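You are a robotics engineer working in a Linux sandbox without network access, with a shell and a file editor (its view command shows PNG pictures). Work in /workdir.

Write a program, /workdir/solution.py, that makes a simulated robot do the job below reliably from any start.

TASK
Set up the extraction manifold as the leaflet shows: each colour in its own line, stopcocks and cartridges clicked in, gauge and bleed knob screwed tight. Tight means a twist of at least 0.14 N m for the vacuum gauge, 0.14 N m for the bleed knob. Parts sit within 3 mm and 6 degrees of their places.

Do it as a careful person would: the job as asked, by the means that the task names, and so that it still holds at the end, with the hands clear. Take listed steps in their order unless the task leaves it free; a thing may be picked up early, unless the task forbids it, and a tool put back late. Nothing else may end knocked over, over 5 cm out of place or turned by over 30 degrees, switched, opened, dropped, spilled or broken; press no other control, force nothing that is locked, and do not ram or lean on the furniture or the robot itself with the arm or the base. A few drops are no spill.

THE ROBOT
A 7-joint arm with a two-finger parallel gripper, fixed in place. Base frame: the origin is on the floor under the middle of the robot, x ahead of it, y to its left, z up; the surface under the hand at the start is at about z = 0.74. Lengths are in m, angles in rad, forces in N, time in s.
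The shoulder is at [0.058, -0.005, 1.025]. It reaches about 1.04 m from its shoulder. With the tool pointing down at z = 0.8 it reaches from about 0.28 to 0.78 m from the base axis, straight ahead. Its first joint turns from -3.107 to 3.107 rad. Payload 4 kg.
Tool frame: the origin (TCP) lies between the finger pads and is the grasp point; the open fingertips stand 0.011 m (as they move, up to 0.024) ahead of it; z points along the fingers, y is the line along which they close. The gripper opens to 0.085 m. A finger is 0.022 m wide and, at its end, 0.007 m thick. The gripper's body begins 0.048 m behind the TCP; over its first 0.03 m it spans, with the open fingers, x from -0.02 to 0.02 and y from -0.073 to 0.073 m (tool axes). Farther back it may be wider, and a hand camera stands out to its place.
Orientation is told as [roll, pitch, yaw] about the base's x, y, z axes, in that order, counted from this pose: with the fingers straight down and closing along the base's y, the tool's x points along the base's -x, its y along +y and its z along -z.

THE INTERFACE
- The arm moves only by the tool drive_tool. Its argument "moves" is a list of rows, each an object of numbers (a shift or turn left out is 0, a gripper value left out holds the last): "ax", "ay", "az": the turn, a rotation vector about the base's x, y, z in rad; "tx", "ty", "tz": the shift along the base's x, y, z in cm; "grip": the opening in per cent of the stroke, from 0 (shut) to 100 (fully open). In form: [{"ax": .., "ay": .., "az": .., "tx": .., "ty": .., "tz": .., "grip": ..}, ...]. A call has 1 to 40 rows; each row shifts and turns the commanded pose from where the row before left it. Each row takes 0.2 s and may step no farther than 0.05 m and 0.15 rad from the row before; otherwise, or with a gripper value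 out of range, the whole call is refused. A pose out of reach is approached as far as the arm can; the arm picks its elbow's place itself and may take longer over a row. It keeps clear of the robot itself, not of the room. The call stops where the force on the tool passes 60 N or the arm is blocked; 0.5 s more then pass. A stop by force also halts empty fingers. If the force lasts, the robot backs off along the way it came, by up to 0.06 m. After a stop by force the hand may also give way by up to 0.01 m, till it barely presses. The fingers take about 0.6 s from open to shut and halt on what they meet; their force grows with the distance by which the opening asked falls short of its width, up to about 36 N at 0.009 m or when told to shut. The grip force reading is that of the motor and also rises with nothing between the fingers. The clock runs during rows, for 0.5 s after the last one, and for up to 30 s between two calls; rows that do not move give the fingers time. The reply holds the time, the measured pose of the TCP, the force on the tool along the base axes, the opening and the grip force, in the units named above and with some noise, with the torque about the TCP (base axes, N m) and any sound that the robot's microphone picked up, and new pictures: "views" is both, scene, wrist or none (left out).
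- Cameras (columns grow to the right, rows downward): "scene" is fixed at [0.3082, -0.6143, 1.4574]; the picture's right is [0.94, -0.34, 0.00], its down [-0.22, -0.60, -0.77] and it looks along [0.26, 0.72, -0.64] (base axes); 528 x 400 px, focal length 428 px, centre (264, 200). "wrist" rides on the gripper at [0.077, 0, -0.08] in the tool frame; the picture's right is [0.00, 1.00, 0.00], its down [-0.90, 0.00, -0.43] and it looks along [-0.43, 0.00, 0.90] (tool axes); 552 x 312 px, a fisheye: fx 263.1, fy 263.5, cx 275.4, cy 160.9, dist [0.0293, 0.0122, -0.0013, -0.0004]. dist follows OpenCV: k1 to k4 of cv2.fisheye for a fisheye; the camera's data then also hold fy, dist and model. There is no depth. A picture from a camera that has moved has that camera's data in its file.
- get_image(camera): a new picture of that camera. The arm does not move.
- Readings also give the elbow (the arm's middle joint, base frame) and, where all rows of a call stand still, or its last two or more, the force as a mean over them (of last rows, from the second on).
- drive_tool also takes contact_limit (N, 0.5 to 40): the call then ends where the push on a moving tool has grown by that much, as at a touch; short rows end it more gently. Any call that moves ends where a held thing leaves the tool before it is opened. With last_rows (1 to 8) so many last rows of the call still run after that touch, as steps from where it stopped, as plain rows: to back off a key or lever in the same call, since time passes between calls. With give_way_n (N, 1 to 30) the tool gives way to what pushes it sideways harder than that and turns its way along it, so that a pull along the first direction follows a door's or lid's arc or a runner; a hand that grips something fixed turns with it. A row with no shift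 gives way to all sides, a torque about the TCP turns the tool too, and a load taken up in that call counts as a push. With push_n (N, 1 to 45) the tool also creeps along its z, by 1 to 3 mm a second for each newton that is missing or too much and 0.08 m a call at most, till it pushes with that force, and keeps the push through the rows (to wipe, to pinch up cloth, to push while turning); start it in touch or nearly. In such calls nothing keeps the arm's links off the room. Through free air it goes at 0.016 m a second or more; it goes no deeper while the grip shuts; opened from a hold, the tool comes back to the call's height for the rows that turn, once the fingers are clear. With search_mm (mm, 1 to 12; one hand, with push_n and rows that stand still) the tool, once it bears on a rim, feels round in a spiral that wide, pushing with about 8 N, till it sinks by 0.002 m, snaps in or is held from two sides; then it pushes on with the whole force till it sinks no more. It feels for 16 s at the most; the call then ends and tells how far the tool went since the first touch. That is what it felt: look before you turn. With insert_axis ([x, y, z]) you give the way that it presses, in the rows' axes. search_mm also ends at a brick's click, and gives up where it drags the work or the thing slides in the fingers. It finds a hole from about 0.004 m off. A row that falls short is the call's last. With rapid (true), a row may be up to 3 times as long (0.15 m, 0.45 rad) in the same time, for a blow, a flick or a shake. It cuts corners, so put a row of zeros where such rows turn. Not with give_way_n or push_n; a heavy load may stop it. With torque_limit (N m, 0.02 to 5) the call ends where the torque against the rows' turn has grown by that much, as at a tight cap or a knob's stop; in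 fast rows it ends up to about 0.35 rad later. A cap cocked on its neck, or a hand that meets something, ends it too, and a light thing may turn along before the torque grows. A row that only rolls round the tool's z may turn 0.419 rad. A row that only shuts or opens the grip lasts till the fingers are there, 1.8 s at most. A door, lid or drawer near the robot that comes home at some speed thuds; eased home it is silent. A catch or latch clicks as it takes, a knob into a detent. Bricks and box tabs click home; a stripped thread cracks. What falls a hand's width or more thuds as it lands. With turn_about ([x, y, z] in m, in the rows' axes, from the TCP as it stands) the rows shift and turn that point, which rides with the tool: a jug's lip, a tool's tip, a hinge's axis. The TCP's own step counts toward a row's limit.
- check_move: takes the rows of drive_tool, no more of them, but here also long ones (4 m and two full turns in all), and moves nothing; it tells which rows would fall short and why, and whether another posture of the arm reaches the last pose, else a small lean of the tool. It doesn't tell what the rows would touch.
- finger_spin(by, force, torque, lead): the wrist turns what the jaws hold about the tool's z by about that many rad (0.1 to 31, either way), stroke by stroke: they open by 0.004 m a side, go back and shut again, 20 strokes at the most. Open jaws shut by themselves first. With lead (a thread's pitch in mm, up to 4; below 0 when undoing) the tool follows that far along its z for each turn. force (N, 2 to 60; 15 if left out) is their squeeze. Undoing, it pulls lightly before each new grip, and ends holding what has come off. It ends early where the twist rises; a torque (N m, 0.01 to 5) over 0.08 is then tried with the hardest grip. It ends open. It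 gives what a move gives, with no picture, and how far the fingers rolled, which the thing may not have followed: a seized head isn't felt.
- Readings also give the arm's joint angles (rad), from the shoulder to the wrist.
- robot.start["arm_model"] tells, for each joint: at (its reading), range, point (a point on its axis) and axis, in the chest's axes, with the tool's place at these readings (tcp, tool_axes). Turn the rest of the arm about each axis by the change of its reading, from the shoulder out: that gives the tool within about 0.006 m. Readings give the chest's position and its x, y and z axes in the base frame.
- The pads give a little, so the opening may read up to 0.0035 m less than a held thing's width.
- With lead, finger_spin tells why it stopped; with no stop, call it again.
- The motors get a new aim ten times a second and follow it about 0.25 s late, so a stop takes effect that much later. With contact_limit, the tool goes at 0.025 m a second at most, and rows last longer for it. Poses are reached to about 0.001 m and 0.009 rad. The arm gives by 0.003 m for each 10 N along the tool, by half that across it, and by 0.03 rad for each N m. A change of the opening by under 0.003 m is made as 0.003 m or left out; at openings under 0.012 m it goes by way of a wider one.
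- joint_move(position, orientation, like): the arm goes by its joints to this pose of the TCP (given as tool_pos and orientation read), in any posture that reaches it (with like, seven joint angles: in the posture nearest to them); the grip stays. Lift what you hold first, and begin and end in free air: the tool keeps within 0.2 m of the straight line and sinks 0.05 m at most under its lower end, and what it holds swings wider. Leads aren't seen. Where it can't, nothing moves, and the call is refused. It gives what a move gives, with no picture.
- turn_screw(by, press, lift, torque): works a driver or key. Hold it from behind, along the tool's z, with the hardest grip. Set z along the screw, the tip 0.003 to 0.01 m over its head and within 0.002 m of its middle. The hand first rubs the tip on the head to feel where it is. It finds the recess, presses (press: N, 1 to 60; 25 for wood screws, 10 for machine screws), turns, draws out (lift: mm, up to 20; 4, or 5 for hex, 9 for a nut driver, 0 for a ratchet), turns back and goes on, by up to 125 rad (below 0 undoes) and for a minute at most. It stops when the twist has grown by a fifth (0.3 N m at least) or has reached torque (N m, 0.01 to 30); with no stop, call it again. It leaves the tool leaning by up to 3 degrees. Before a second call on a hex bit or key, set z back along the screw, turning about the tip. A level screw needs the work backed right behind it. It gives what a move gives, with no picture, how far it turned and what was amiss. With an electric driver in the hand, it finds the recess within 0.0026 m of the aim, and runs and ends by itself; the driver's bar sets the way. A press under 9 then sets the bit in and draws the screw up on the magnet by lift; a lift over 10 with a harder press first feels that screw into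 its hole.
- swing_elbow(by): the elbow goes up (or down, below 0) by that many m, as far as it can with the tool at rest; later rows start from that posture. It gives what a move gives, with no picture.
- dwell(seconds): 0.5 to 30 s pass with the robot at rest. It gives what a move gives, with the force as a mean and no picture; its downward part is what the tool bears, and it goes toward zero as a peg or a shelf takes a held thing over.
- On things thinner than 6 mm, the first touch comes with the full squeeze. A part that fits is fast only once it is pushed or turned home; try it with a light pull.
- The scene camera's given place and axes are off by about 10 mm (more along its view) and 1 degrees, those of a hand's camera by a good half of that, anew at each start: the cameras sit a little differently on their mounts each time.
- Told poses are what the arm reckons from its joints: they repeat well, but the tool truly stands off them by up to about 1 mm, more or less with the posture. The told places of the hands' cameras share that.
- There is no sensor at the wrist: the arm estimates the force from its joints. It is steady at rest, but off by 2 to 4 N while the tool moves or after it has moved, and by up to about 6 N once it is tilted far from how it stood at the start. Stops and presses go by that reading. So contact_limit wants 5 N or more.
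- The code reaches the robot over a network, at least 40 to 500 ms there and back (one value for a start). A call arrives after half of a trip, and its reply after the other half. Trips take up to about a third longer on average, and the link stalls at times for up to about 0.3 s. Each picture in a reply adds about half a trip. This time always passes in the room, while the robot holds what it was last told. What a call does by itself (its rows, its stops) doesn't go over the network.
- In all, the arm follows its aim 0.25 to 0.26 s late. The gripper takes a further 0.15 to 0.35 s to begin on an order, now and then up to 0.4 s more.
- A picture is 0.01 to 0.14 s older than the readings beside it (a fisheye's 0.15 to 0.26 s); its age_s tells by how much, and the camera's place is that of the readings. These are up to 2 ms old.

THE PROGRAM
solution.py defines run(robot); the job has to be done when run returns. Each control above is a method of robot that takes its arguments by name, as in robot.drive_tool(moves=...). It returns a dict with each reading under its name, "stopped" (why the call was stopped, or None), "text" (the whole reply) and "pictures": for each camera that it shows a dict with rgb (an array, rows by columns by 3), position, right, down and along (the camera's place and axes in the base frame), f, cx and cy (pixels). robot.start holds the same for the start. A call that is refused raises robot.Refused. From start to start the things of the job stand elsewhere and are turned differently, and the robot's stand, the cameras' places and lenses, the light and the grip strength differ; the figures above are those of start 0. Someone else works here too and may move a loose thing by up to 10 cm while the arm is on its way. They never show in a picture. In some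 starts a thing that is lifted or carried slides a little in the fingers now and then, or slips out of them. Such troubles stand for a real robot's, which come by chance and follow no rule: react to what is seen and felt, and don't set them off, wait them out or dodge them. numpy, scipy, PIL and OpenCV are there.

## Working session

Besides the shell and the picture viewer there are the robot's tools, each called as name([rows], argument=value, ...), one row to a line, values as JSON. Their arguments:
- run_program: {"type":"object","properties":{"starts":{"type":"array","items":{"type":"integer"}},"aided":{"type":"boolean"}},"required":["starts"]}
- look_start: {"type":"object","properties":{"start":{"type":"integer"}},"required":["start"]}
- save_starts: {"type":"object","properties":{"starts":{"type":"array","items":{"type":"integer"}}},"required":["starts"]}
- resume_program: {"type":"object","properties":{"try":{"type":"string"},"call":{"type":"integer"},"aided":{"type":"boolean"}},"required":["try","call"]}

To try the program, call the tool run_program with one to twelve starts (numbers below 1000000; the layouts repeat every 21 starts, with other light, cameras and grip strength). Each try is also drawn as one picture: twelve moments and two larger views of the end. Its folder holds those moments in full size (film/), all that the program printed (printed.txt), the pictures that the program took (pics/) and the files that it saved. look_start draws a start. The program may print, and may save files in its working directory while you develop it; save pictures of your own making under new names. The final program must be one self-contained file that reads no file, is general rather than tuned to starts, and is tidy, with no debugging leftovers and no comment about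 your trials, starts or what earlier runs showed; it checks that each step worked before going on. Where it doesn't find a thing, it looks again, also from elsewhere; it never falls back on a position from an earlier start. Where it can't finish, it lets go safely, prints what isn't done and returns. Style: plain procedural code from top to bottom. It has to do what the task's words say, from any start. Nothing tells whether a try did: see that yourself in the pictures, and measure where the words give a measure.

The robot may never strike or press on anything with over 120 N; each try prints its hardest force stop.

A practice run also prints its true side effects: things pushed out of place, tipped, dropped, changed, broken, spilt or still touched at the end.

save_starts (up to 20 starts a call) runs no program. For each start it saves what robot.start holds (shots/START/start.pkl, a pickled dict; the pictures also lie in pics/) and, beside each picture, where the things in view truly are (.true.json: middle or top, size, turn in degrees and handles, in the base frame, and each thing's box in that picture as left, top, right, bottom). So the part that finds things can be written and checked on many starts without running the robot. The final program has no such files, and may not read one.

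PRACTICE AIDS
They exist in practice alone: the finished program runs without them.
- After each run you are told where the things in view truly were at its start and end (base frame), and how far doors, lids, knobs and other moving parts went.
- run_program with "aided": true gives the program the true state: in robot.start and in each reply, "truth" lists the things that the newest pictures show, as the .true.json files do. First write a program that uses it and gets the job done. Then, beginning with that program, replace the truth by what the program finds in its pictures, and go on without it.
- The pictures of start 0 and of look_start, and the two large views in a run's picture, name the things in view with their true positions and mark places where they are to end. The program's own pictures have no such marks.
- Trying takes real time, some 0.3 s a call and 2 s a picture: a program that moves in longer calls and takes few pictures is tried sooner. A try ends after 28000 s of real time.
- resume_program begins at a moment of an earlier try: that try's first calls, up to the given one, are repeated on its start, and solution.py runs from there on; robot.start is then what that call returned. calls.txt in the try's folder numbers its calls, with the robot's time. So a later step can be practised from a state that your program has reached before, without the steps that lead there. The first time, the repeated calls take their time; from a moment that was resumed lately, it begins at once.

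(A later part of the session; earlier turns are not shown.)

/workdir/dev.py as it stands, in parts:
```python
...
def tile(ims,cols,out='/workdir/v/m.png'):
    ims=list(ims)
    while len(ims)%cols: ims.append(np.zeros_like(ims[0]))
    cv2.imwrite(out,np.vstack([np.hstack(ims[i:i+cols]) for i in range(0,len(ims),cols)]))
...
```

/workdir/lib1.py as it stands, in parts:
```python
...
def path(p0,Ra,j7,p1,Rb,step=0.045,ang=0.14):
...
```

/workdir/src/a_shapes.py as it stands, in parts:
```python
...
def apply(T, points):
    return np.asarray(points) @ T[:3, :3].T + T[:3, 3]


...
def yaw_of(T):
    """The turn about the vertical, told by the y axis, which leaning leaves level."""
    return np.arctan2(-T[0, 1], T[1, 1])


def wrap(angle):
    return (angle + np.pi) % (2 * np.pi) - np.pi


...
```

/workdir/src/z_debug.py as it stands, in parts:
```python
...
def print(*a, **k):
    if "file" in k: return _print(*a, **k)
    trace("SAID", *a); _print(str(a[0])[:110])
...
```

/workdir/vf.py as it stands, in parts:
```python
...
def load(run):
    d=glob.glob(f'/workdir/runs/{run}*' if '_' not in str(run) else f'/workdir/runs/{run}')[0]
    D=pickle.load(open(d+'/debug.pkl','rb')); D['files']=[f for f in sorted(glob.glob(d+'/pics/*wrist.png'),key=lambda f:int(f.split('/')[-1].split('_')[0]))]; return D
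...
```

```bash
cd /workdir && cat lg.py && python3 lg.py 025_start0 0 470 | cut -c1-190 | tail -130
```

```text
# lg.py RUN : summary of the logs;  lg.py RUN_startS FROM TO : lines between calls
import sys,glob,re
def clean(l): return re.sub(r' \d+s cpu\d+\] +',' ',l.rstrip()).lstrip('[')[:170]
if len(sys.argv)>2:
    for l in open(f'/workdir/runs/{sys.argv[1]}/log.txt'):
        m=re.match(r'\[(\d+) ',l)
        if m and int(sys.argv[2])<=int(m[1])<=int(sys.argv[3]) and (len(sys.argv)<5 or re.search(sys.argv[4],l)): print(clean(l))
    sys.exit()
for d in sorted(glob.glob(f'/workdir/runs/{sys.argv[1]}*')):
    print('==',d.split('/')[-1]); out=[]; L=open(d+'/log.txt').read().split('\n'); ref=0
    for l in L:
        m=re.search(r'(confirm|recheck|hold|sits|seek) #\d+ (\D+?)\d? (\d\.\d\d)',l)
        if 'REFUSED' in l: ref+=1
        elif re.search(r'TROUBLE|STOP|CRASH|SAID|ROUTE|thud|crack|slide',l) or l.strip() and not l.startswith('['): out.append(clean(l))
        elif m and float(m[3])<.36 and m[2]!='apparatus': out.append(clean(l))
        elif re.search(r'grip .*True',l): out.append(clean(l))
        elif 'seat ' in l and (abs(float(re.search(r'left (\S+)',l)[1]))>2.5 and 'cartridge' not in l or 'free' in l): out.append(clean(l))
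        elif m and m[1]=='hold' and max(abs(float(v)) for v in re.search(r' d (\S+)',l)[1].split(','))>2.5: out.append(clean(l))
    print('\n'.join(out[:14]+(['... %d more'%(len(out)-14)]+out[-1:] if len(out)>14 else []))); print('refused',ref,L[-2])
166 recheck #65 carrier 0.84 d -0.2,0.2,0.0 r -0.0,0.0,0.0 T:-2.3,-0.4,-0.0 -0.3deg
166 hold #66 tube1 0.66 d 0.2,0.2,0.2 r 0.1,-0.2,-0.0 T:-0.8,-0.6,-0.4
169 seat tube1 left 0.0 F [4.5, -1.6, 3.3] touch
175 recheck #67 carrier 0.79 d 0.1,-0.7,0.0 r -0.0,-0.0,-0.1 T:-1.2,-2.1,-0.0 -0.4deg
175 sits #68 tube1 0.51 d 0.5,0.7,-0.2 r -0.0,-0.1,0.0 T:-1.4,-1.5,-0.1
175 STEP tube2
181 confirm #69 tube2 0.56 d 0.9,1.2,-0.2 r 0.0,-0.1,0.0 T:-1.1,-1.2,-0.2
181 confirm #70 tube2 0.60 d -0.2,-0.5,-1.3 r 0.0,0.0,-0.0 T:-1.4,-1.8,-1.4
181 grip ('tube', 2) (14, False) 0.294
184 confirm #71 tube2 0.60 d 0.3,-0.3,-0.3 r -0.0,0.1,0.0 T:-1.0,-2.1,-1.7
184 confirm #72 tube2 0.62 d -0.0,-0.0,-0.2 r -0.1,-0.3,0.0 T:-1.2,-2.0,-1.9
188 grasp tube2 gap 0.0155 force 35.800 off [-0.07 -0.41  0.22]
193 recheck #73 carrier 0.84 d 0.4,0.4,0.0 r 0.0,-0.0,-0.0 T:-0.7,-1.7,-0.0 -0.4deg
193 hold #74 tube2 0.59 d 0.6,-0.8,0.8 r -0.1,0.1,-0.0 T:-0.4,-1.2,-1.8
195 recheck #75 carrier 0.88 d 0.2,0.1,0.0 r 0.0,-0.0,-0.0 T:-0.5,-1.5,-0.0 -0.4deg
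195 hold #76 tube2 0.58 d 0.1,0.1,-0.7 r 0.1,-0.1,0.0 T:-0.7,-2.0,-2.5
198 seat tube2 left -2.1 F [1.3, -1.6, 1.0] touch
204 recheck #77 carrier 0.83 d 0.3,0.1,0.0 r -0.0,-0.0,-0.0 T:-1.2,-1.4,-0.0 -0.4deg
204 sits #78 tube2 0.49 d 0.7,-0.3,0.3 r -0.1,0.0,-0.0 T:0.1,-0.5,0.3
204 STEP tube3
210 confirm #79 tube3 0.53 d 0.5,0.7,-0.3 r -0.2,0.1,0.0 T:-0.6,-1.5,-0.3
210 confirm #80 tube3 0.56 d -0.3,-1.6,-1.2 r -0.6,0.0,-0.0 T:-0.9,-2.7,-1.5
210 grip ('tube', 3) (39, False) 0.088
213 confirm #81 tube3 0.54 d -0.3,0.7,-0.1 r 0.6,0.0,0.0 T:-1.2,-2.3,-1.6
213 confirm #82 tube3 0.56 d 0.2,-0.2,-0.2 r -0.1,-0.1,0.0 T:-1.0,-2.4,-1.7
217 grasp tube3 gap 0.0160 force 36.000 off [ 0.21 -0.04 -1.04]
222 recheck #83 carrier 0.75 d -0.7,0.2,0.0 r 0.0,-0.0,0.1 T:-2.0,-1.2,-0.0 -0.3deg
222 hold #84 tube3 0.58 d 0.5,-0.6,-0.1 r -0.1,0.2,0.0 T:-1.1,-1.2,-2.3 tilt1
224 recheck #85 carrier 0.72 d 0.2,-0.0,0.0 r -0.0,0.0,0.1 T:-1.8,-1.3,-0.0 -0.2deg
224 hold #86 tube3 0.64 d 0.8,-0.2,0.6 r 0.0,-0.0,0.0 T:-1.1,-1.1,-1.4 tilt1
227 seat tube3 left -1.2 F [2.8, -1.8, 4.0] touch
233 recheck #87 carrier 0.81 d -0.1,0.3,0.0 r 0.0,-0.0,-0.0 T:-0.8,-1.0,-0.0 -0.3deg
233 sits #88 tube3 0.40 d 0.8,0.2,0.1 r 0.0,0.0,-0.0 T:-0.3,-0.8,0.1
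233 STEP lid
237 confirm #89 chamber 0.59 d -0.2,0.0,0.0 r 0.0,0.0,0.2 T:-2.7,-1.2,0.0 -0.1deg
237 confirm #90 chamber 0.64 d -0.1,0.4,0.0 r 0.0,0.0,-0.2 T:-2.7,-0.9,0.0 -0.4deg
241 confirm #91 lid 0.02 d -1.6,0.6,0.0 r 0.0,0.0,-0.0 T:none
247 seek #92 lid 0.67 d 47.9,35.1,0.0 r 0.0,0.0,-13.4 at 0.446 0.255 0.740 -118 T:-1.6,-2.1,0.5 -0.0deg
251 confirm #93 lid 0.88 d -0.2,0.8,0.0 r 0.0,0.0,-0.2 T:-1.7,-1.3,0.5 -0.2deg
251 confirm #94 lid 0.87 d 0.2,-0.1,0.0 r 0.0,0.0,0.2 T:-1.6,-1.3,0.5 0.0deg
251 grip ('lid',) (18, False) 0.433
254 confirm #95 lid 0.81 d 0.3,0.3,0.0 r 0.0,0.0,0.0 T:-1.2,-1.0,0.5 0.0deg
254 confirm #96 lid 0.86 d -0.2,-0.2,0.0 r 0.0,0.0,-0.0 T:-1.4,-1.2,0.5 0.0deg
258 grasp lid gap 0.0220 force 35.900 off [-0.09  0.12  0.15]
263 hold #97 lid 0.68 d -0.8,-1.7,-0.1 r 0.1,-0.0,-0.0 T:-1.8,-1.0,-0.2 -0.5deg
265 hold #98 lid 0.76 d -0.1,-0.2,0.1 r 0.1,-0.1,-0.1 T:-1.4,-1.3,-0.2 -0.1deg
267 seat lid left -0.2 F [2.0, 0.4, 0.7] touch
271 recheck #99 chamber 0.53 d -0.2,-0.8,0.0 r 0.0,0.0,0.0 T:-3.0,-1.7,0.0 -0.4deg
271 sits #100 lid 0.84 d 0.7,0.2,-0.1 r -0.0,0.1,-0.3 T:-1.6,-1.3,0.4 -0.7deg
271 STEP bleed knob
278 confirm #101 bleed knob 0.64 d 1.5,1.8,0.0 r 0.0,0.0,0.0
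278 confirm #102 bleed knob 0.53 d -0.3,-0.3,0.0 r 0.0,0.0,0.0
278 grip ('bleed knob',) (11, False) 0.355
281 confirm #103 bleed knob 0.70 d 0.2,-1.0,0.0 r 0.0,0.0,0.0
281 confirm #104 bleed knob 0.57 d -0.2,0.5,0.0 r 0.0,0.0,0.0
285 grasp bleed knob gap 0.0267 force 35.500 off [-0.44  0.01  0.31]
290 recheck #105 chamber 0.64 d 1.0,1.7,0.0 r 0.0,0.0,-0.1 T:-1.9,-0.0,0.0 -0.4deg
290 hold #106 bleed knob 0.41 d -0.1,-0.0,-1.2 r -0.0,0.0,0.0
292 recheck #107 chamber 0.64 d -0.0,0.5,0.0 r 0.0,0.0,-0.0 T:-1.9,0.5,0.0 -0.5deg
292 hold #108 bleed knob 0.50 d -0.0,-0.0,0.1 r 0.0,-0.0,0.0
294 seat bleed knob left -1.3 F [2.8, -0.8, -0.6] touch
295 spin [0.7037, 0.2405, 0.8641] [2.5, -0.5, 0.5] 0.041 12.008
296 spin [0.7035, 0.2407, 0.8623] [2.7, -1.7, 2.1] 0.041 12.008
297 spin [0.7039, 0.2407, 0.8594] [2.2, -2.3, 1.4] 0.041 12.008
298 spin [0.7038, 0.2411, 0.8598] [2.5, -1.8, 1.1] 0.040 1.257 the twist at the wrist rose to the torque asked for
300 STEP gauge
307 confirm #109 gauge 0.51 d 0.1,0.0,0.0 r 0.0,0.0,0.0
307 confirm #110 gauge 0.54 d -0.1,-0.1,0.0 r 0.0,0.0,0.0
307 grip ('gauge',) (11, False) 0.388
310 confirm #111 gauge 0.44 d -0.4,-0.3,0.0 r 0.0,0.0,0.0
310 confirm #112 gauge 0.53 d 0.3,0.3,0.0 r 0.0,0.0,0.0
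314 grasp gauge gap 0.0400 force 35.500 off [-0.35 -0.94  0.52]
319 recheck #113 chamber 0.62 d 0.0,-0.8,0.0 r 0.0,0.0,-0.0 T:-1.9,-0.4,0.0 -0.5deg
319 hold #114 gauge 0.28 d -0.1,-0.0,0.4 r 0.0,0.0,0.0
321 recheck #115 chamber 0.54 d -0.2,-0.1,0.0 r 0.0,0.0,-0.0 T:-2.1,-0.5,0.0 -0.5deg
321 hold #116 gauge 0.25 d -0.1,-0.0,0.8 r 0.0,0.0,0.0
323 seat gauge left 0.9 F [3.7, 2.0, 1.7] touch
324 spin [0.663, 0.2953, 0.8598] [3.4, -0.7, 1.0] 0.058 12.008
325 spin [0.6632, 0.2952, 0.8588] [3.0, -3.3, 0.4] 0.058 6.650 the twist at the wrist rose to the torque asked for
327 STEP stopcock0
333 confirm #117 stopcock0 0.73 d 0.5,-0.3,-0.6 r 1.4,7.0,1.7 T:-1.1,0.2,-0.3 -0.3deg tilt90
333 confirm #118 stopcock0 0.67 d -0.1,-0.4,-0.1 r 2.0,2.2,-0.4 T:-1.4,-0.1,-1.0 -0.7deg tilt90
333 grip ('stopcock', 0) (17, True) -3.830
338 confirm #119 stopcock0 0.83 d 0.1,0.8,0.1 r -8.4,-28.7,-0.0 T:-0.9,0.6,1.4 -0.1deg tilt90
338 confirm #120 stopcock0 0.69 d -0.1,-0.2,-0.2 r 1.3,4.6,0.2 T:-1.0,0.4,0.9 0.0deg tilt90
342 grasp stopcock0 gap 0.0356 force 17.900 off [ 0.29  0.49 -0.71]
356 confirm #121 stopcock0 0.71 d -0.5,-1.2,-0.2 r 22.7,-3.2,-1.5 T:-2.3,-1.3,-0.5 -1.6deg tilt90
356 confirm #122 stopcock0 0.72 d 0.0,0.2,-0.2 r -0.4,0.2,0.8 T:-2.3,-1.3,-0.6 -0.8deg tilt90
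356 grip ('stopcock', 0) (0, False) -0.698
361 confirm #123 stopcock0 0.74 d 1.1,2.2,0.6 r 0.4,-0.7,0.5 T:-1.1,0.7,-0.3 -0.3deg tilt90
361 confirm #124 stopcock0 0.55 d -0.8,-2.4,-0.1 r -0.0,0.7,-1.4 T:-2.0,-1.2,-0.2 -1.6deg tilt90
365 grasp stopcock0 gap 0.0112 force 35.500 off [-0.45 -0.18 -0.11]
370 recheck #125 lid 0.46 d -1.3,-2.4,0.0 r 0.0,-0.0,-0.0 T:-2.0,-2.6,0.5 -0.8deg
370 hold #126 stopcock0 0.28 d -0.1,-1.2,-0.6 r -0.4,-0.2,1.5 T:-2.8,-0.5,-0.6 2.8deg tilt6
372 recheck #127 lid 0.37 d 0.2,-0.5,0.0 r -0.0,-0.0,0.0 T:-1.8,-3.1,0.5 -0.8deg
372 hold #128 stopcock0 0.37 d 0.6,-0.8,0.0 r -0.4,-0.2,-2.2 T:-2.3,-1.7,-0.2 0.7deg tilt6
374 seat stopcock0 left 5.1 F [3.8, 0.2, 1.1] touch
377 recheck #129 lid 0.32 d 0.0,-0.6,0.0 r -0.0,-0.0,-0.0 T:-2.0,-3.2,0.5 -0.9deg
377 hold #130 stopcock0 0.33 d 0.4,-1.0,0.1 r -0.2,-0.1,-1.8 T:-1.6,-2.1,-0.0 -0.9deg tilt5
379 seat stopcock0 left -0.1 F [3.5, -0.8, 2.4] touch
387 recheck #131 lid 0.80 d 0.3,0.4,0.0 r -0.0,-0.0,0.1 T:-1.8,-2.2,0.5 -0.7deg
387 confirm #132 stopcock0 0.41 d 1.5,-0.4,-1.2 r -0.5,-1.1,2.7 T:-0.9,-1.9,-1.7 1.9deg
387 handle #133 stopcock0 1.00 d 1.6,0.2,-1.2 r 0.6,-0.9,-120.0 T:-0.9,-1.9,-1.7 1.3deg
398 recheck #134 lid 0.80 d 0.9,0.4,0.0 r -0.0,-0.0,0.0 T:-0.9,-1.8,0.5 -0.7deg
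398 confirm #135 stopcock0 0.41 d -1.3,-1.1,-1.6 r -1.4,0.3,1.8 T:-0.7,-1.4,-1.3 0.2deg
398 handle #136 stopcock0 1.00 d 0.2,0.5,-1.0 r -1.1,-0.5,1.2 T:-0.7,-1.4,-1.3 -0.5deg
405 HEARD ['heard: snap']
405 push [0.4977, 0.1297, 0.9101] [3.4, -0.9, -0.5] 0.011  stopped in row 16: the force on the tool changed by as much
407 STEP stopcock1
414 confirm #137 stopcock1 0.62 d 2.3,1.0,-0.3 r -94.7,-56.5,1.4 T:-0.8,0.3,-0.2 -0.6deg tilt90
414 confirm #138 stopcock1 0.73 d -0.5,-0.3,-0.6 r 0.3,-0.1,-0.2 T:-1.3,-0.1,-0.7 -0.9deg tilt90
414 grip ('stopcock', 1) (3, True) -2.714
419 confirm #139 stopcock1 0.67 d 0.1,0.0,-0.2 r 5.1,2.5,-0.2 T:-1.2,-0.0,-0.4 -1.2deg tilt90
419 confirm #140 stopcock1 0.74 d -0.1,-0.0,-0.2 r -3.5,-2.0,0.2 T:-1.3,-0.1,-0.9 -0.9deg tilt90
423 grasp stopcock1 gap 0.0112 force 19.300 off [-0.22 -0.28 -0.4 ]
438 confirm #141 stopcock1 0.60 d 0.5,1.1,0.1 r -1.5,-2.4,1.2 T:-2.4,-0.7,-1.4 -0.5deg tilt90
438 confirm #142 stopcock1 0.78 d 0.1,0.0,-0.4 r -1.7,-0.5,-0.1 T:-2.2,-0.7,-1.4 -0.6deg tilt90
438 grip ('stopcock', 1) (0, False) -0.849
443 confirm #143 stopcock1 0.77 d -0.7,3.1,-0.2 r 0.0,0.8,0.5 T:-2.8,2.3,-1.5 -0.1deg tilt90
443 confirm #144 stopcock1 0.56 d 0.7,-3.1,-0.2 r -0.1,0.4,-0.6 T:-2.2,-0.7,-1.6 -0.7deg tilt90
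447 grasp stopcock1 gap 0.0112 force 35.700 off [-0.11 -0.03  0.39]
449 REFUSED [0.62 0.04 1.04] [-0.23  0.38  0.06  1.71 -0.96  0.9   1.66] [0.51 0.16 1.04] [0.8  0.34 0.   1.75 0.84 1.14 1.27]
452 recheck #145 lid 0.65 d 1.4,1.3,0.0 r -0.0,0.0,-0.0 T:0.5,-0.5,0.5 -0.7deg
452 hold #146 stopcock1 0.57 d -1.8,-1.1,-3.7 r 0.6,0.7,-7.2 T:0.4,-1.3,-0.6 0.0deg tilt7
454 recheck #147 lid 0.64 d 0.2,0.1,0.0 r 0.0,0.0,0.0 T:0.7,-0.4,0.5 -0.7deg
454 hold #148 stopcock1 0.57 d -0.2,0.0,0.1 r 0.4,0.5,0.9 T:0.7,-1.2,-0.7 0.8deg tilt7
456 seat stopcock1 left -0.1 F [1.8, -2.1, 4.1] touch
464 recheck #149 lid 0.76 d -1.3,0.0,0.0 r -0.0,0.0,0.0 T:-0.6,-1.4,0.5 -0.7deg
464 confirm #150 stopcock1 0.40 d -0.6,-0.9,-0.5 r -1.1,-0.3,-0.7 T:-1.9,-0.9,-1.0 1.2deg
464 handle #151 stopcock1 1.00 d -0.5,-0.5,-0.5 r -0.9,0.4,83.3 T:-1.9,-0.8,-1.0 1.7deg
```

```bash
cd /workdir && cat vf.py && ls && ls tries | tail -20 && df -h . | tail -1
```

```text
# vf.py RUN(_startS) fit numbers...   (n:k = k-th picture; options size=, margin=, cols=)
from dev import *
use('c_search','d_motion')
def load(run):
    d=glob.glob(f'/workdir/runs/{run}*' if '_' not in str(run) else f'/workdir/runs/{run}')[0]
    D=pickle.load(open(d+'/debug.pkl','rb')); D['files']=[f for f in sorted(glob.glob(d+'/pics/*wrist.png'),key=lambda f:int(f.split('/')[-1].split('_')[0]))]; return D
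def pics_of(D,n):
    out=[]
    for i,gap,P_,tool in D['fits'][n]['pics']:
        p=pic(D['files'][i],gap); p['pose']=P_; p['tool']=tool; p['fingers']=placed(fingers(gap),tool); p['gap']=gap; out.append(p)
    return out
def blockers_of(f): return [placed(shape_of(*k),T) for k,T in f['things'].items() if k!=f['name']] or []
if __name__=='__main__':
    o=dict(size=320,margin=14,cols=4); o.update({a.split('=')[0]:int(a.split('=')[1]) for a in sys.argv if '=' in a})
    D=load(sys.argv[1]); ims=[]
    for a in sys.argv[2:]:
        if '=' in a: continue
        n,k=(list(map(int,a.split(':')))+[0])[:2]; f=D['fits'][n]; p=pics_of(D,n)[k]
        ims.append(overlay(p,[placed(shape_of(*f['name']),f['T'])],o['size'],o['margin'],blockers_of(f),'%s %s %s %.2f'%(a,f['tag'],f['name'],f['share'])))
    tile(ims,min(o['cols'],len(ims)))
ba0.py
bench.py
build.py
cam.py
ch12.npy
crop.py
dev.py
e1.py
ed.py
ex.py
lg.py
lib0.py
lib1.py
m1.py
m2.py
m3.py
m4.py
m5.py
meas.py
mont.py
mos.py
mount12.npy
par.sh
pics
runs
shots
solution.py
src
start0
sv.py
t1.py
t10.py
t11.py
t12.py
t13.py
t14.py
t15.py
t16.py
t17.py
t18.py
t19.py
t2.py
t20.py
t21.py
t22.py
t23.py
t3.py
t4.py
t5.py
t6.py
t7.py
t8.py
t9.py
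tune.py
v
vf.py
zoom.py
/dev/vda        252G  2.6G   79G   4% /ls: cannot access 'tries': No such file or directory
```

```bash
cd /workdir && python3 lg.py 025_start0 464 900 | cut -c1-170 | head -110
```

```text
464 recheck #149 lid 0.76 d -1.3,0.0,0.0 r -0.0,0.0,0.0 T:-0.6,-1.4,0.5 -0.7deg
464 confirm #150 stopcock1 0.40 d -0.6,-0.9,-0.5 r -1.1,-0.3,-0.7 T:-1.9,-0.9,-1.0 1.2deg
464 handle #151 stopcock1 1.00 d -0.5,-0.5,-0.5 r -0.9,0.4,83.3 T:-1.9,-0.8,-1.0 1.7deg
477 recheck #152 lid 0.82 d 1.5,-0.6,0.0 r -0.0,-0.0,0.1 T:-1.0,-2.0,0.5 -0.6deg
477 confirm #153 stopcock1 0.48 d -0.2,-0.3,-1.5 r -1.8,-0.5,1.3 T:-0.8,-1.3,-1.3 2.1deg
477 handle #154 stopcock1 1.00 d 0.1,-0.0,-1.0 r -1.6,-0.7,-0.6 T:-0.8,-1.3,-1.3 0.8deg
485 push [0.5314, 0.155, 0.9114] [-0.6, -3.5, 3.7] 0.012  stopped in row 16: the force on the tool changed by as much
491 recheck #155 lid 0.83 d -0.0,-0.1,0.0 r 0.0,-0.0,0.0 T:-1.1,-2.1,0.5 -0.5deg
491 confirm #156 stopcock1 0.53 d -2.2,-1.8,1.6 r -0.6,-0.2,4.7 T:-0.5,-1.5,-2.0 -0.8deg
491 handle #157 stopcock1 1.00 d 0.2,0.1,-1.7 r -0.7,-0.8,4.6 T:-0.5,-1.5,-2.0 -0.9deg
498 HEARD ['heard: snap']
498 push [0.5312, 0.1543, 0.9104] [0.5, -2.2, 0.3] 0.011  stopped in row 16: the force on the tool changed by as much
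500 STEP stopcock2
507 confirm #158 stopcock2 0.56 d 2.7,-0.3,0.0 r -13.5,0.5,-0.1 T:-1.1,0.8,-0.2 -1.1deg tilt90
507 confirm #159 stopcock2 0.72 d -0.0,-0.2,-0.3 r 2.0,-0.6,0.1 T:-1.1,0.7,-0.7 -1.0deg tilt90
507 grip ('stopcock', 2) (15, True) -3.352
512 confirm #160 stopcock2 0.81 d -0.6,0.0,0.3 r -8.7,1.4,0.9 T:-1.7,0.3,0.2 -0.2deg tilt90
512 confirm #161 stopcock2 0.79 d 0.4,-0.0,-0.4 r 7.5,-1.2,-1.1 T:-1.3,0.7,-0.8 -1.2deg tilt90
516 grasp stopcock2 gap 0.0351 force 17.500 off [ 0.1  -0.36  0.23]
529 confirm #162 stopcock2 0.53 d 0.7,-0.3,-0.2 r -9.6,2.8,-0.0 T:-0.3,1.2,-0.9 -0.2deg tilt90
529 confirm #163 stopcock2 0.65 d -0.7,0.1,-0.3 r 2.3,-0.8,-0.3 T:-1.0,1.4,-1.4 -0.5deg tilt90
529 grip ('stopcock', 2) (0, False) -0.836
534 confirm #164 stopcock2 0.72 d 2.5,1.5,2.0 r 8.6,-3.2,0.1 T:1.6,3.0,-0.3 -0.4deg tilt90
534 confirm #165 stopcock2 0.44 d -2.3,-1.5,-1.1 r 88.3,-20.2,0.7 T:0.2,5.8,-3.2 0.0deg tilt90
538 grasp stopcock2 gap 0.0112 force 35.700 off [-0.18  0.17 -0.01]
543 recheck #166 lid 0.50 d 1.0,-0.4,0.0 r 0.0,0.0,-0.1 T:0.9,-1.5,0.5 -0.6deg
543 hold #167 stopcock2 0.58 d 0.7,-0.1,-4.5 r -0.2,-0.0,3.1 T:-3.4,-2.6,0.1 -85.1deg tilt1
545 recheck #168 lid 0.60 d -0.0,-0.4,0.0 r 0.0,0.0,-0.0 T:0.9,-1.9,0.5 -0.6deg
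545 hold #169 stopcock2 0.50 d 0.0,-1.0,-0.1 r -0.9,-0.2,-0.8 T:-3.9,-3.6,0.4 -86.5deg
547 seat stopcock2 left 0.6 F [0.7, -3.2, 3.5] touch
555 recheck #170 lid 0.80 d -2.1,0.4,0.0 r -0.0,-0.0,0.1 T:-1.3,-1.5,0.5 -0.6deg
555 confirm #171 stopcock2 0.32 d 0.3,0.0,-1.3 r 1.5,0.4,14.0 T:-2.9,-1.4,-1.3 -29.3deg
555 handle #172 stopcock2 1.00 d -0.1,0.9,-0.7 r 1.1,0.8,-7.6 T:-1.7,-1.0,-1.3 -8.1deg
566 recheck #173 lid 0.83 d 0.9,0.6,0.0 r 0.0,0.0,-0.0 T:-1.3,-1.0,0.5 -0.6deg
566 confirm #174 stopcock2 0.38 d -1.0,-0.1,-1.5 r -0.4,0.7,15.5 T:-1.0,-0.8,-1.6 1.6deg
566 handle #175 stopcock2 1.00 d -0.3,0.3,-1.0 r 0.0,0.3,11.7 T:-1.2,-1.0,-1.6 -1.9deg
578 recheck #176 lid 0.79 d -0.0,0.2,0.0 r 0.0,-0.0,-0.1 T:-1.4,-0.8,0.5 -0.7deg
578 confirm #177 stopcock2 0.33 d 0.1,-0.1,-1.8 r -0.4,-0.9,8.9 T:-1.5,-1.4,-2.3 4.5deg
578 handle #178 stopcock2 1.00 d -0.2,-0.3,-1.8 r -0.7,-0.8,11.0 T:-1.4,-1.3,-2.3 7.3deg
591 recheck #179 lid 0.82 d -0.8,-0.7,0.0 r 0.0,-0.0,-0.0 T:-1.1,-1.5,0.5 -0.7deg
591 confirm #180 stopcock2 0.38 d 0.8,0.9,-1.4 r -1.3,0.8,-1.2 T:-0.5,-1.1,-1.7 4.3deg
591 handle #181 stopcock2 1.00 d -0.7,-0.1,-1.1 r -1.2,1.3,-4.5 T:-0.7,-1.2,-1.7 0.8deg
598 HEARD ['heard: snap']
598 push [0.5807, 0.1919, 0.91] [0.7, -1.7, 1.1] 0.012  stopped in row 17: the force on the tool changed by as much
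600 STEP stopcock3
607 confirm #182 stopcock3 0.56 d 3.4,1.1,-0.2 r 80.5,8.2,-1.8 T:none
607 confirm #183 stopcock3 0.72 d -0.9,-0.4,-0.1 r 49.4,2.9,-0.6 T:none
607 grip ('stopcock', 3) (2, True) -2.734
612 confirm #184 stopcock3 0.61 d 0.5,-0.5,0.0 r -6.5,0.6,-0.3 T:none
612 confirm #185 stopcock3 0.66 d -0.5,0.4,-0.0 r 2.6,-1.3,0.2 T:none
616 grasp stopcock3 gap 0.0120 force 18.900 off [0.1  0.06 0.7 ]
629 confirm #186 stopcock3 0.74 d -2.0,-4.2,-0.5 r 4.8,-5.5,-3.5 T:none
629 confirm #187 stopcock3 0.75 d -0.0,0.1,-0.5 r 0.2,1.9,0.9 T:none
629 grip ('stopcock', 3) (0, False) -0.878
634 confirm #188 stopcock3 0.73 d 2.7,1.3,2.2 r -1.2,-1.0,0.9 T:none
634 confirm #189 stopcock3 0.55 d -2.3,-1.5,-0.4 r -63.7,122.5,-0.7 T:none
638 grasp stopcock3 gap 0.0112 force 36.200 off [ 0.18 -0.05  0.29]
640 REFUSED [ 0.48 -0.16  1.02] [ 0.09  0.19 -0.01  2.08 -2.08 -0.85  1.22] [0.6  0.23 1.02] [0.76 0.88 0.   0.89 0.74 1.68 1.18]
644 recheck #190 lid 0.65 d 1.4,-0.3,0.0 r 0.0,-0.0,-0.1 T:0.2,-1.7,0.5 -0.8deg
644 hold #191 stopcock3 0.38 d -0.2,0.5,0.4 r 0.1,0.0,-1.1 T:none
646 recheck #192 lid 0.59 d 0.0,0.1,0.0 r -0.0,-0.0,-0.0 T:0.3,-1.6,0.5 -0.8deg
646 hold #193 stopcock3 0.37 d 0.0,0.6,-0.0 r 0.4,0.2,3.6 T:none
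648 seat stopcock3 left 1.8 F [-1.0, -3.3, 3.9] touch
656 recheck #194 lid 0.70 d -2.2,0.5,0.0 r 0.0,-0.0,0.1 T:-1.9,-1.2,0.5 -0.7deg
656 confirm #195 stopcock3 0.21 d 6.6,-1.3,1.8 r -3.6,-3.3,28.7 T:none
656 TROUBLE ('stopcock', 3) it didn't stay in its port
662 confirm #196 stopcock3 0.13 d 1.7,-0.2,-0.1 r 1.1,3.8,-12.8 T:none
668 seek #197 chamber 0.52 d 0.1,-0.3,0.0 r 0.0,0.0,0.1 at 0.554 0.172 0.740 36 T:-2.0,-0.8,0.0 -0.4deg
672 confirm #198 stopcock3 0.22 d 0.5,-0.6,-0.3 r -2.3,0.1,-0.8 T:none
696 seek #199 chamber 0.53 d -0.2,-0.2,0.0 r 0.0,0.0,0.0 at 0.553 0.172 0.740 36 T:-2.2,-1.0,0.0 -0.4deg
700 confirm #200 stopcock3 0.17 d 0.5,0.1,-0.1 r 0.4,0.2,58.4 T:none
700 seek #201 chamber 0.53 d 0.0,-0.0,0.0 r 0.0,0.0,0.0 at 0.553 0.172 0.740 36 T:-2.2,-1.0,0.0 -0.4deg
704 confirm #202 stopcock3 0.17 d -0.2,0.5,-0.1 r -0.1,0.5,-33.5 T:none
704 seek #203 chamber 0.53 d -0.0,-0.0,0.0 r 0.0,0.0,-0.0 at 0.553 0.172 0.740 36 T:-2.2,-1.0,0.0 -0.4deg
708 confirm #204 stopcock3 0.19 d 0.1,0.4,0.0 r 0.5,-0.1,0.4 T:none
732 seek #205 chamber 0.53 d 0.1,0.1,0.0 r 0.0,0.0,0.0 at 0.554 0.172 0.740 36 T:-2.2,-0.8,0.0 -0.4deg
736 confirm #206 stopcock3 0.20 d -0.3,-0.0,-0.3 r -0.9,0.6,-1.1 T:none
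736 seek #207 chamber 0.53 d -0.0,-0.0,0.0 r 0.0,0.0,-0.0 at 0.554 0.172 0.740 36 T:-2.2,-0.8,0.0 -0.4deg
740 confirm #208 stopcock3 0.15 d 0.1,0.1,0.0 r -0.2,-0.3,1.2 T:none
740 TROUBLE ('stopcock', 3) the stopcock of the blue line can't be found
746 confirm #209 stopcock3 0.20 d 0.3,-0.7,-0.3 r -2.3,0.5,-10.7 T:none
752 seek #210 chamber 0.50 d 0.0,-0.1,0.0 r 0.0,0.0,-0.0 at 0.554 0.172 0.740 36 T:-2.1,-1.0,0.0 -0.4deg
756 confirm #211 stopcock3 0.22 d 0.9,-0.6,-0.1 r -2.3,-0.2,-14.1 T:none
780 seek #212 chamber 0.48 d 0.4,0.7,0.0 r 0.0,0.0,0.4 at 0.554 0.173 0.740 36 T:-1.9,-0.1,0.0 -0.1deg
784 confirm #213 stopcock3 0.23 d -0.4,-1.2,-0.1 r -0.9,0.8,0.3 T:none
784 seek #214 chamber 0.48 d 0.0,-0.0,0.0 r 0.0,0.0,-0.0 at 0.554 0.173 0.740 36 T:-1.9,-0.1,0.0 -0.1deg
788 confirm #215 stopcock3 0.29 d 1.3,-1.3,-0.1 r -1.3,-0.5,-1.5 T:none
788 confirm #216 stopcock3 0.24 d -0.8,-0.4,-1.8 r 2.1,0.9,45.7 T:none
788 seek #217 chamber 0.50 d -0.1,-0.0,0.0 r 0.0,0.0,0.1 at 0.554 0.173 0.740 37 T:-2.0,-0.1,0.0 0.0deg
792 confirm #218 stopcock3 0.22 d -0.1,-0.6,0.0 r -1.0,-0.3,-10.6 T:none
816 seek #219 chamber 0.55 d -0.3,0.5,0.0 r 0.0,0.0,-0.4 at 0.554 0.173 0.740 36 T:-2.1,0.2,0.0 -0.3deg
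820 confirm #220 stopcock3 0.24 d 0.0,-0.2,0.1 r -0.9,-0.1,-10.8 T:none
820 seek #221 chamber 0.55 d -0.0,0.0,0.0 r 0.0,0.0,0.0 at 0.554 0.173 0.740 36 T:-2.1,0.2,0.0 -0.3deg
824 confirm #222 stopcock3 0.18 d 1.6,-0.2,-0.1 r -2.1,-0.7,51.3 T:none
824 TROUBLE ('stopcock', 3) the stopcock of the blue line can't be found
830 confirm #223 stopcock3 0.23 d -0.3,-0.8,0.0 r -1.9,-0.1,-14.0 T:none
836 seek #224 chamber 0.53 d 0.0,-1.1,0.0 r 0.0,0.0,-0.1 at 0.554 0.172 0.740 36 T:-2.1,-0.9,0.0 -0.4deg
840 confirm #225 stopcock3 0.23 d -0.1,0.6,0.1 r -0.9,-0.3,-5.4 T:none
864 seek #226 chamber 0.49 d 0.2,0.6,0.0 r 0.0,0.0,0.4 at 0.554 0.173 0.740 37 T:-2.1,-0.1,0.0 0.0deg
868 confirm #227 stopcock3 0.33 d -0.1,-0.5,-0.3 r -1.2,-0.0,-25.6 T:none
868 confirm #228 stopcock3 0.32 d -3.8,-0.7,-3.7 r 0.5,3.6,-13.2 T:none
868 grip ('stopcock', 3) (13, False) 0.446
871 confirm #229 stopcock3 0.25 d 1.1,-0.8,0.1 r -0.2,-0.4,14.6 T:none
875 confirm #230 stopcock3 0.32 d 0.2,-0.1,0.1 r -0.2,-0.0,-1.4 T:none
875 confirm #231 stopcock3 0.39 d -0.1,-0.8,-0.2 r -0.9,0.2,6.3 T:none
875 grip ('stopcock', 3) (13, False) 0.440
878 confirm #232 stopcock3 0.21 d 0.9,-0.3,0.3 r -0.1,-0.8,4.7 T:none
882 confirm #233 stopcock3 0.40 d 0.2,0.5,0.1 r -0.1,-0.2,-5.3 T:none
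882 confirm #234 stopcock3 0.38 d -0.2,-0.6,-0.4 r -0.7,0.0,2.2 T:none
882 grip ('stopcock', 3) (13, False) 0.437
```

```bash
cd /workdir && cat dev.py | head -80; ls runs; cat > t24.py <<'E'
from vf import *
import os
for d in sorted(glob.glob('runs/02[0-5]*')):
    if not os.path.exists(d+'/debug.pkl'): continue
    D=pickle.load(open(d+'/debug.pkl','rb'))
    for n,f in enumerate(D['fits']):
        if f['tag']=='hold' and f['name'][0]=='stopcock':
            mid=apply(f['T'],[0,0,.0175]); c=[t for t in f['truth'] if 'stopcock' in t['name'] and np.linalg.norm(mid-t['centre'])<.02]
            if c:
                tool=f['pics'][0][3]; t=c[0]
                print(d[5:],n,f['name'][1],'rel %.1f'%np.degrees(wrap(np.radians(t['yaw'])-yaw_of(tool))),'tilt',t['tilt'],'lean %.0f'%np.degrees(np.arccos(-tool[2,2])),'gap %.4f'%f['pics'][0][1], 'share %.2f'%f['share'])
print(t)
E
python3 t24.py
```

```text
import glob,json,sys,time,pickle
def use(*names):
    g=sys._getframe(1).f_globals
    for n in names: exec(compile(open(f'/workdir/src/{n}.py').read(),n,'exec'),g)
use('a_shapes','b_vision')
np.set_printoptions(precision=4,suppress=True,linewidth=170)
NOM=np.eye(4); NOM[:3,3]=CAMERA; NOM[:3,:3]=np.array([[0,1,0],[-0.902,0,-0.432],[-0.432,0,0.902]]).T
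def pic(f,gap=OPEN,mount=None):
    raw=json.load(open(f.replace('.png','.json'))); raw['rgb']=cv2.imread(f)[:,:,::-1].copy()
    p=develop(raw,np.eye(4),gap); p['tool']=p['told']@inverse(NOM); p['fingers']=placed(fingers(gap),p['tool']); p['rgb']=raw['rgb']
    if mount is not None: p['pose']=p['told']@screw(mount)
    return p
M12=np.load('/workdir/mount12.npy')
def P(run,n,gap=OPEN,mount=M12): return pic(glob.glob(f'/workdir/runs/{run:03d}_*/pics/{n:03d}_wrist.png')[0],gap,mount)
def overlay(p,shapes,size=400,margin=12,blockers=[],text=''):
    ms=[measure(p,s,1.5,blockers) for s in shapes]; pts=np.concatenate([m[0] for m in ms]); good=np.concatenate([m[3]&(abs(m[1])<.9) for m in ms])
    uv=project(p,pts) if len(pts) else np.array([[0,0],[552,312.]])
    c=(uv.min(0)+uv.max(0))/2; h=np.ptp(uv,axis=0).max()/2+margin; k=size/(2*h)
    A=np.array([[k,0,size/2-k*c[0]],[0,k,size/2-k*c[1]]]); im=cv2.warpAffine(p['rgb'][:,:,::-1].copy(),A,(size,size),flags=cv2.INTER_CUBIC)
    for u,g in zip(uv@A[:,:2].T+A[:,2],good): cv2.circle(im,tuple(u.round().astype(int).tolist()),1,(255,255,0) if g else (255,0,255),-1)
    cv2.putText(im,text,(3,12),0,0.42,(0,0,0),3); cv2.putText(im,text,(3,12),0,0.42,(0,255,255),1)
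    return im
def tile(ims,cols,out='/workdir/v/m.png'):
    ims=list(ims)
    while len(ims)%cols: ims.append(np.zeros_like(ims[0]))
    cv2.imwrite(out,np.vstack([np.hstack(ims[i:i+cols]) for i in range(0,len(ims),cols)]))
def lying(x,y,z,hub,roll,mid): return pose(x,y,z,hub,np.pi/2)@pose(z=-mid,yaw=roll)
002_start1
003_start12
004_start12
005_start12
006_start12
007_start12
008_start12
009_start12
010_start12
011_start12
012_start12
013_start12
014_start12
015_start12
016_start0
016_start1
016_start10
016_start2
016_start3
016_start4
016_start5
016_start6
016_start7
016_start8
016_start9
017_start11
017_start12
017_start13
017_start14
017_start15
017_start16
017_start17
017_start18
017_start19
018_start0
019_start12
020_start12
021_start12
022_start1
022_start12
022_start2
022_start4
023_start1
023_start2
023_start4
024_start1
024_start2
024_start4
025_start0
025_start18
025_start3
025_start6
021_start12 107 0 rel 158.0 tilt 2 lean 44 gap 0.0112 share 0.49
021_start12 109 0 rel 158.1 tilt 1 lean 43 gap 0.0112 share 0.68
021_start12 111 0 rel -73.7 tilt 1 lean 0 gap 0.0115 share 0.43
021_start12 112 0 rel -73.8 tilt 0 lean 0 gap 0.0115 share 0.49
021_start12 113 0 rel -73.8 tilt 1 lean 0 gap 0.0115 share 0.48
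021_start12 121 1 rel 168.1 tilt 1 lean 45 gap 0.0115 share 0.88
021_start12 123 1 rel 168.1 tilt 1 lean 45 gap 0.0115 share 0.72
021_start12 125 1 rel -95.1 tilt 1 lean 0 gap 0.0119 share 0.54
021_start12 126 1 rel -95.1 tilt 1 lean 0 gap 0.0119 share 0.44
021_start12 134 2 rel 159.0 tilt 1 lean 44 gap 0.0112 share 0.64
021_start12 136 2 rel 159.2 tilt 2 lean 43 gap 0.0112 share 0.70
021_start12 138 2 rel -65.8 tilt 2 lean nan gap 0.0112 share 0.47
021_start12 139 2 rel -65.7 tilt 2 lean 0 gap 0.0112 share 0.55
024_start2 140 0 rel 158.9 tilt 3 lean 46 gap 0.0112 share 0.46
024_start2 142 0 rel 158.7 tilt 3 lean 47 gap 0.0112 share 0.45
024_start4 120 0 rel 159.0 tilt 1 lean 46 gap 0.0113 share 0.47
024_start4 122 0 rel 159.0 tilt 1 lean 46 gap 0.0113 share 0.51
024_start4 140 1 rel 158.1 tilt 3 lean 46 gap 0.0113 share 0.53
024_start4 142 1 rel 158.1 tilt 3 lean 46 gap 0.0113 share 0.57
025_start0 126 0 rel 157.5 tilt 6 lean 45 gap 0.0112 share 0.28
025_start0 128 0 rel 157.5 tilt 6 lean 45 gap 0.0112 share 0.37
025_start0 130 0 rel 157.3 tilt 5 lean 46 gap 0.0112 share 0.33
025_start0 146 1 rel 157.6 tilt 7 lean 43 gap 0.0112 share 0.57
025_start0 148 1 rel 157.7 tilt 7 lean 44 gap 0.0112 share 0.57
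025_start0 167 2 rel 156.2 tilt 1 lean 45 gap 0.0112 share 0.58
025_start0 169 2 rel 156.8 tilt 0 lean 45 gap 0.0112 share 0.50
025_start3 116 0 rel 158.9 tilt 2 lean 44 gap 0.0112 share 0.76
025_start3 118 0 rel 158.9 tilt 2 lean 44 gap 0.0112 share 0.74
025_start3 130 1 rel 158.2 tilt 2 lean 45 gap 0.0112 share 0.55
025_start3 132 1 rel 158.2 tilt 2 lean 44 gap 0.0112 share 0.55
025_start3 148 2 rel 158.9 tilt 2 lean 45 gap 0.0112 share 0.58
025_start3 150 2 rel 158.9 tilt 1 lean 45 gap 0.0112 share 0.46
{'name': 'stopcock', 'centre': [0.649, 0.128, 0.895], 'size': [0.014, 0.021, 0.035], 'yaw': 91.0, 'tilt': 1, 'foot_top_z': [0.878, 0.913]}/workdir/t24.py:11: RuntimeWarning: invalid value encountered in arccos
  print(d[5:],n,f['name'][1],'rel %.1f'%np.degrees(wrap(np.radians(t['yaw'])-yaw_of(tool))),'tilt',t['tilt'],'lean %.0f'%np.degrees(np.arccos(-tool[2,2])),'gap %.4f'%f['pics'][0][1], 'share %.2f'%f['share'])
```

```bash
cd /workdir && python3 vf.py 025_start0 191 193 195:0 195:1 156:0 156:1 174:0 174:1 size=300 margin=22
```

```text
(no output)
```

View /workdir/v/m.png

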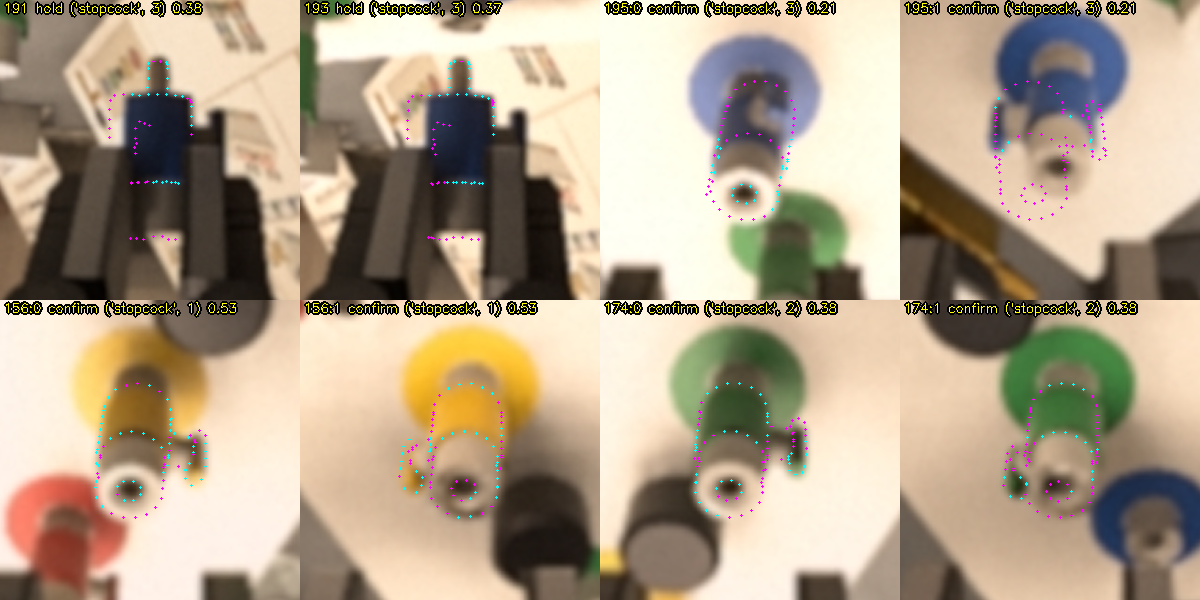

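```bash
cd /workdir && python3 lg.py 025_start18 190 330 | cut -c1-170 | head -60; grep -n "" runs/025_start18/calls.txt | sed -n 250,275p | cut -c1-220
```

```text
195 confirm #74 tube3 0.62 d 0.7,-0.2,-0.1 r -0.1,-0.1,-0.0 T:0.7,-0.8,-0.1
195 confirm #75 tube3 0.63 d -0.0,-1.1,0.5 r -0.7,-0.1,-0.0 T:0.5,-1.5,0.3
195 grip ('tube', 3) (13, False) 0.278
198 confirm #76 tube3 0.61 d 0.2,1.2,-0.0 r 0.7,0.1,-0.0 T:0.8,-0.7,0.3
198 confirm #77 tube3 0.64 d -0.8,-0.4,-0.4 r -0.2,0.4,0.0 T:0.3,-1.0,-0.1
202 grasp tube3 gap 0.0160 force 39.500 off [ 0.05 -0.67 -0.17]
207 recheck #78 carrier 0.89 d -0.2,0.3,0.0 r 0.0,0.0,0.1 T:0.2,-0.8,-0.0 0.0deg
207 hold #79 tube3 0.46 d 1.2,0.0,-0.4 r 0.3,-0.3,0.0 T:1.0,-0.2,-0.5 tilt1
209 recheck #80 carrier 0.90 d 0.5,-0.0,0.0 r -0.0,-0.0,-0.0 T:0.6,-0.8,-0.0 -0.0deg
209 hold #81 tube3 0.58 d 0.3,-0.2,0.1 r -0.0,0.0,-0.0 T:1.6,-0.4,-0.8 tilt1
212 seat tube3 left -0.4 F [0.5, 1.8, 0.5] touch
218 recheck #82 carrier 0.90 d -0.3,-0.3,0.0 r 0.0,-0.0,0.0 T:0.3,-1.1,-0.0 0.0deg
218 sits #83 tube3 0.63 d 0.1,0.4,0.3 r 0.1,-0.0,-0.0 T:0.1,-1.0,0.3
218 STEP lid
222 confirm #84 chamber 0.61 d 0.2,-0.3,0.0 r 0.0,0.0,0.0 T:1.2,-0.8,0.0 0.1deg
222 confirm #85 chamber 0.74 d 0.0,-0.2,0.0 r 0.0,0.0,-0.0 T:1.2,-1.0,0.0 0.1deg
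226 confirm #86 lid 0.02 d -3.6,-2.1,0.0 r 0.0,0.0,2.1 T:none
232 seek #87 lid 0.91 d 26.9,-43.6,0.0 r 0.0,0.0,3.0 at 0.505 -0.052 0.740 -96 T:-0.2,-0.2,0.5 0.2deg
236 confirm #88 lid 0.91 d -0.1,-0.1,0.0 r 0.0,0.0,-0.1 T:-0.3,-0.3,0.5 0.2deg
236 confirm #89 lid 0.90 d -0.0,0.1,0.0 r 0.0,0.0,0.1 T:-0.3,-0.2,0.5 0.2deg
236 grip ('lid',) (34, False) 0.085
240 confirm #90 lid 0.82 d 0.2,-0.2,0.0 r 0.0,0.0,-0.1 T:-0.1,-0.4,0.5 0.1deg
240 confirm #91 lid 0.88 d -0.1,0.1,0.0 r 0.0,0.0,0.1 T:-0.2,-0.3,0.5 0.2deg
244 grasp lid gap 0.0220 force 40.000 off [-0.51  0.3   0.37]
249 hold #92 lid 0.07 d 1.0,-0.7,1.0 r 0.2,0.1,-3.9 T:5.1,-7.8,0.6 13.2deg tilt47
251 recheck #93 chamber 0.70 d 0.2,-0.3,0.0 r 0.0,0.0,0.1 T:0.5,-1.3,0.0 0.1deg
251 hold #94 lid 0.05 d -0.3,1.0,-5.1 r 1.4,0.7,-2.8 T:2.1,-2.5,-2.8 18.3deg tilt18
253 seat lid left 9.4 F [-1.0, 1.6, 2.4] touch
256 recheck #95 chamber 0.64 d -0.1,-0.0,0.0 r 0.0,0.0,0.0 T:0.4,-1.3,0.0 0.2deg
256 hold #96 lid 0.12 d -0.7,0.1,-4.1 r 0.8,0.4,-4.8 T:-0.3,-0.8,-1.5 16.3deg
258 seat lid left 9.5 F [-0.1, 0.7, -3.1] touch
261 recheck #97 chamber 0.69 d -0.1,0.0,0.0 r 0.0,0.0,0.0 T:0.3,-1.3,0.0 0.2deg
261 hold #98 lid 0.11 d -0.4,-0.1,-4.0 r 0.8,0.4,-4.5 T:-0.4,-1.3,-1.8 16.5deg tilt1
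263 seat lid left 9.3 F [-0.6, 1.5, -1.1] touch
266 recheck #99 chamber 0.71 d -0.2,0.1,0.0 r 0.0,0.0,0.0 T:0.2,-1.1,0.0 0.2deg
266 hold #100 lid 0.11 d -0.7,0.5,-4.0 r 1.1,0.5,-4.7 T:0.0,-0.7,-1.5 16.4deg tilt1
268 seat lid left 9.5 F [0.1, 1.3, -3.0] touch
271 recheck #101 chamber 0.65 d 0.2,-0.2,0.0 r 0.0,0.0,0.0 T:0.4,-1.3,0.0 0.2deg
271 hold #102 lid 0.12 d -0.7,0.6,-4.8 r 1.0,0.5,-5.1 T:-0.1,-0.2,-2.5 16.0deg tilt1
273 seat lid left 9.5 F [-0.4, 2.3, -0.8] touch
276 recheck #103 chamber 0.71 d -0.1,-0.1,0.0 r 0.0,0.0,-0.0 T:0.3,-1.4,0.0 0.2deg
276 hold #104 lid 0.12 d -0.5,-0.0,-3.9 r 0.7,0.4,-4.3 T:-0.5,-0.8,-1.2 16.8deg
278 seat lid left 9.4 F [-1.4, 1.5, -3.7] touch
279 TROUBLE ('lid',) it doesn't go in
291 confirm #105 chamber 0.32 d -0.9,1.1,0.0 r 0.0,0.0,1.2 T:-3.0,1.5,0.0 -0.6deg
291 confirm #106 chamber 0.74 d 3.1,-2.9,0.0 r 0.0,0.0,0.9 T:0.7,-1.6,0.0 0.4deg
295 confirm #107 lid 0.05 d 6.5,-1.4,0.0 r -0.0,-0.0,-1.8 T:-0.0,3.5,5.7 22.4deg tilt82
301 seek #108 lid 0.06 d 7.1,-9.3,-34.2 r -0.2,0.1,-30.4 at 0.510 -0.059 0.740 -127 T:none
305 confirm #109 lid 0.03 d 2.3,-2.0,0.0 r 0.0,0.0,-4.0 T:none
315 REFUSED [ 0.54 -0.08  1.03] [-0.25  0.15 -0.04  1.84 -0.13  0.72  0.29] [ 0.37 -0.07  1.03] [-0.41 -0.25  0.    2.21 -0.25  0.79  0.55]
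329 seek #110 lid 0.12 d 5.6,-6.4,0.0 r 0.0,0.0,0.7 at 0.515 -0.066 0.740 -126 T:none
250:250 654.7 s drive_tool
251:251 655.6 s drive_tool
252:252 656.9 s drive_tool
253:253 658.4 s drive_tool
254:254 659.5 s drive_tool
255:255 660.5 s drive_tool
256:256 661.4 s drive_tool
257:257 662.7 s drive_tool
258:258 664.4 s drive_tool
259:259 665.5 s drive_tool
260:260 666.6 s drive_tool
261:261 667.6 s drive_tool
262:262 669.0 s drive_tool
263:263 670.7 s drive_tool
264:264 671.8 s drive_tool
265:265 673.1 s drive_tool
266:266 674.0 s drive_tool
267:267 675.4 s drive_tool
268:268 677.0 s drive_tool
269:269 678.2 s drive_tool
270:270 679.3 s drive_tool
271:271 680.2 s drive_tool
272:272 681.5 s drive_tool
273:273 683.2 s drive_tool
274:274 684.4 s drive_tool
275:275 685.6 s drive_tool
```

```bash
cd /workdir && cat > seq.py <<'E'
# seq.py RUN_startS first last [step] : the program's pictures in a row, by fit numbers
from vf import *
D=load(sys.argv[1]); ims=[]
for a in sys.argv[2:]:
    n,k=(list(map(int,a.split(':')))+[0])[:2]; i=D['fits'][n]['pics'][k][0]
    im=cv2.imread(D['files'][i]); cv2.putText(im,a,(3,14),0,.5,(0,255,255),1); ims.append(im)
tile(ims,2)
E
python3 seq.py 025_start18 90 92 94 96
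```

```text
(no output)
```

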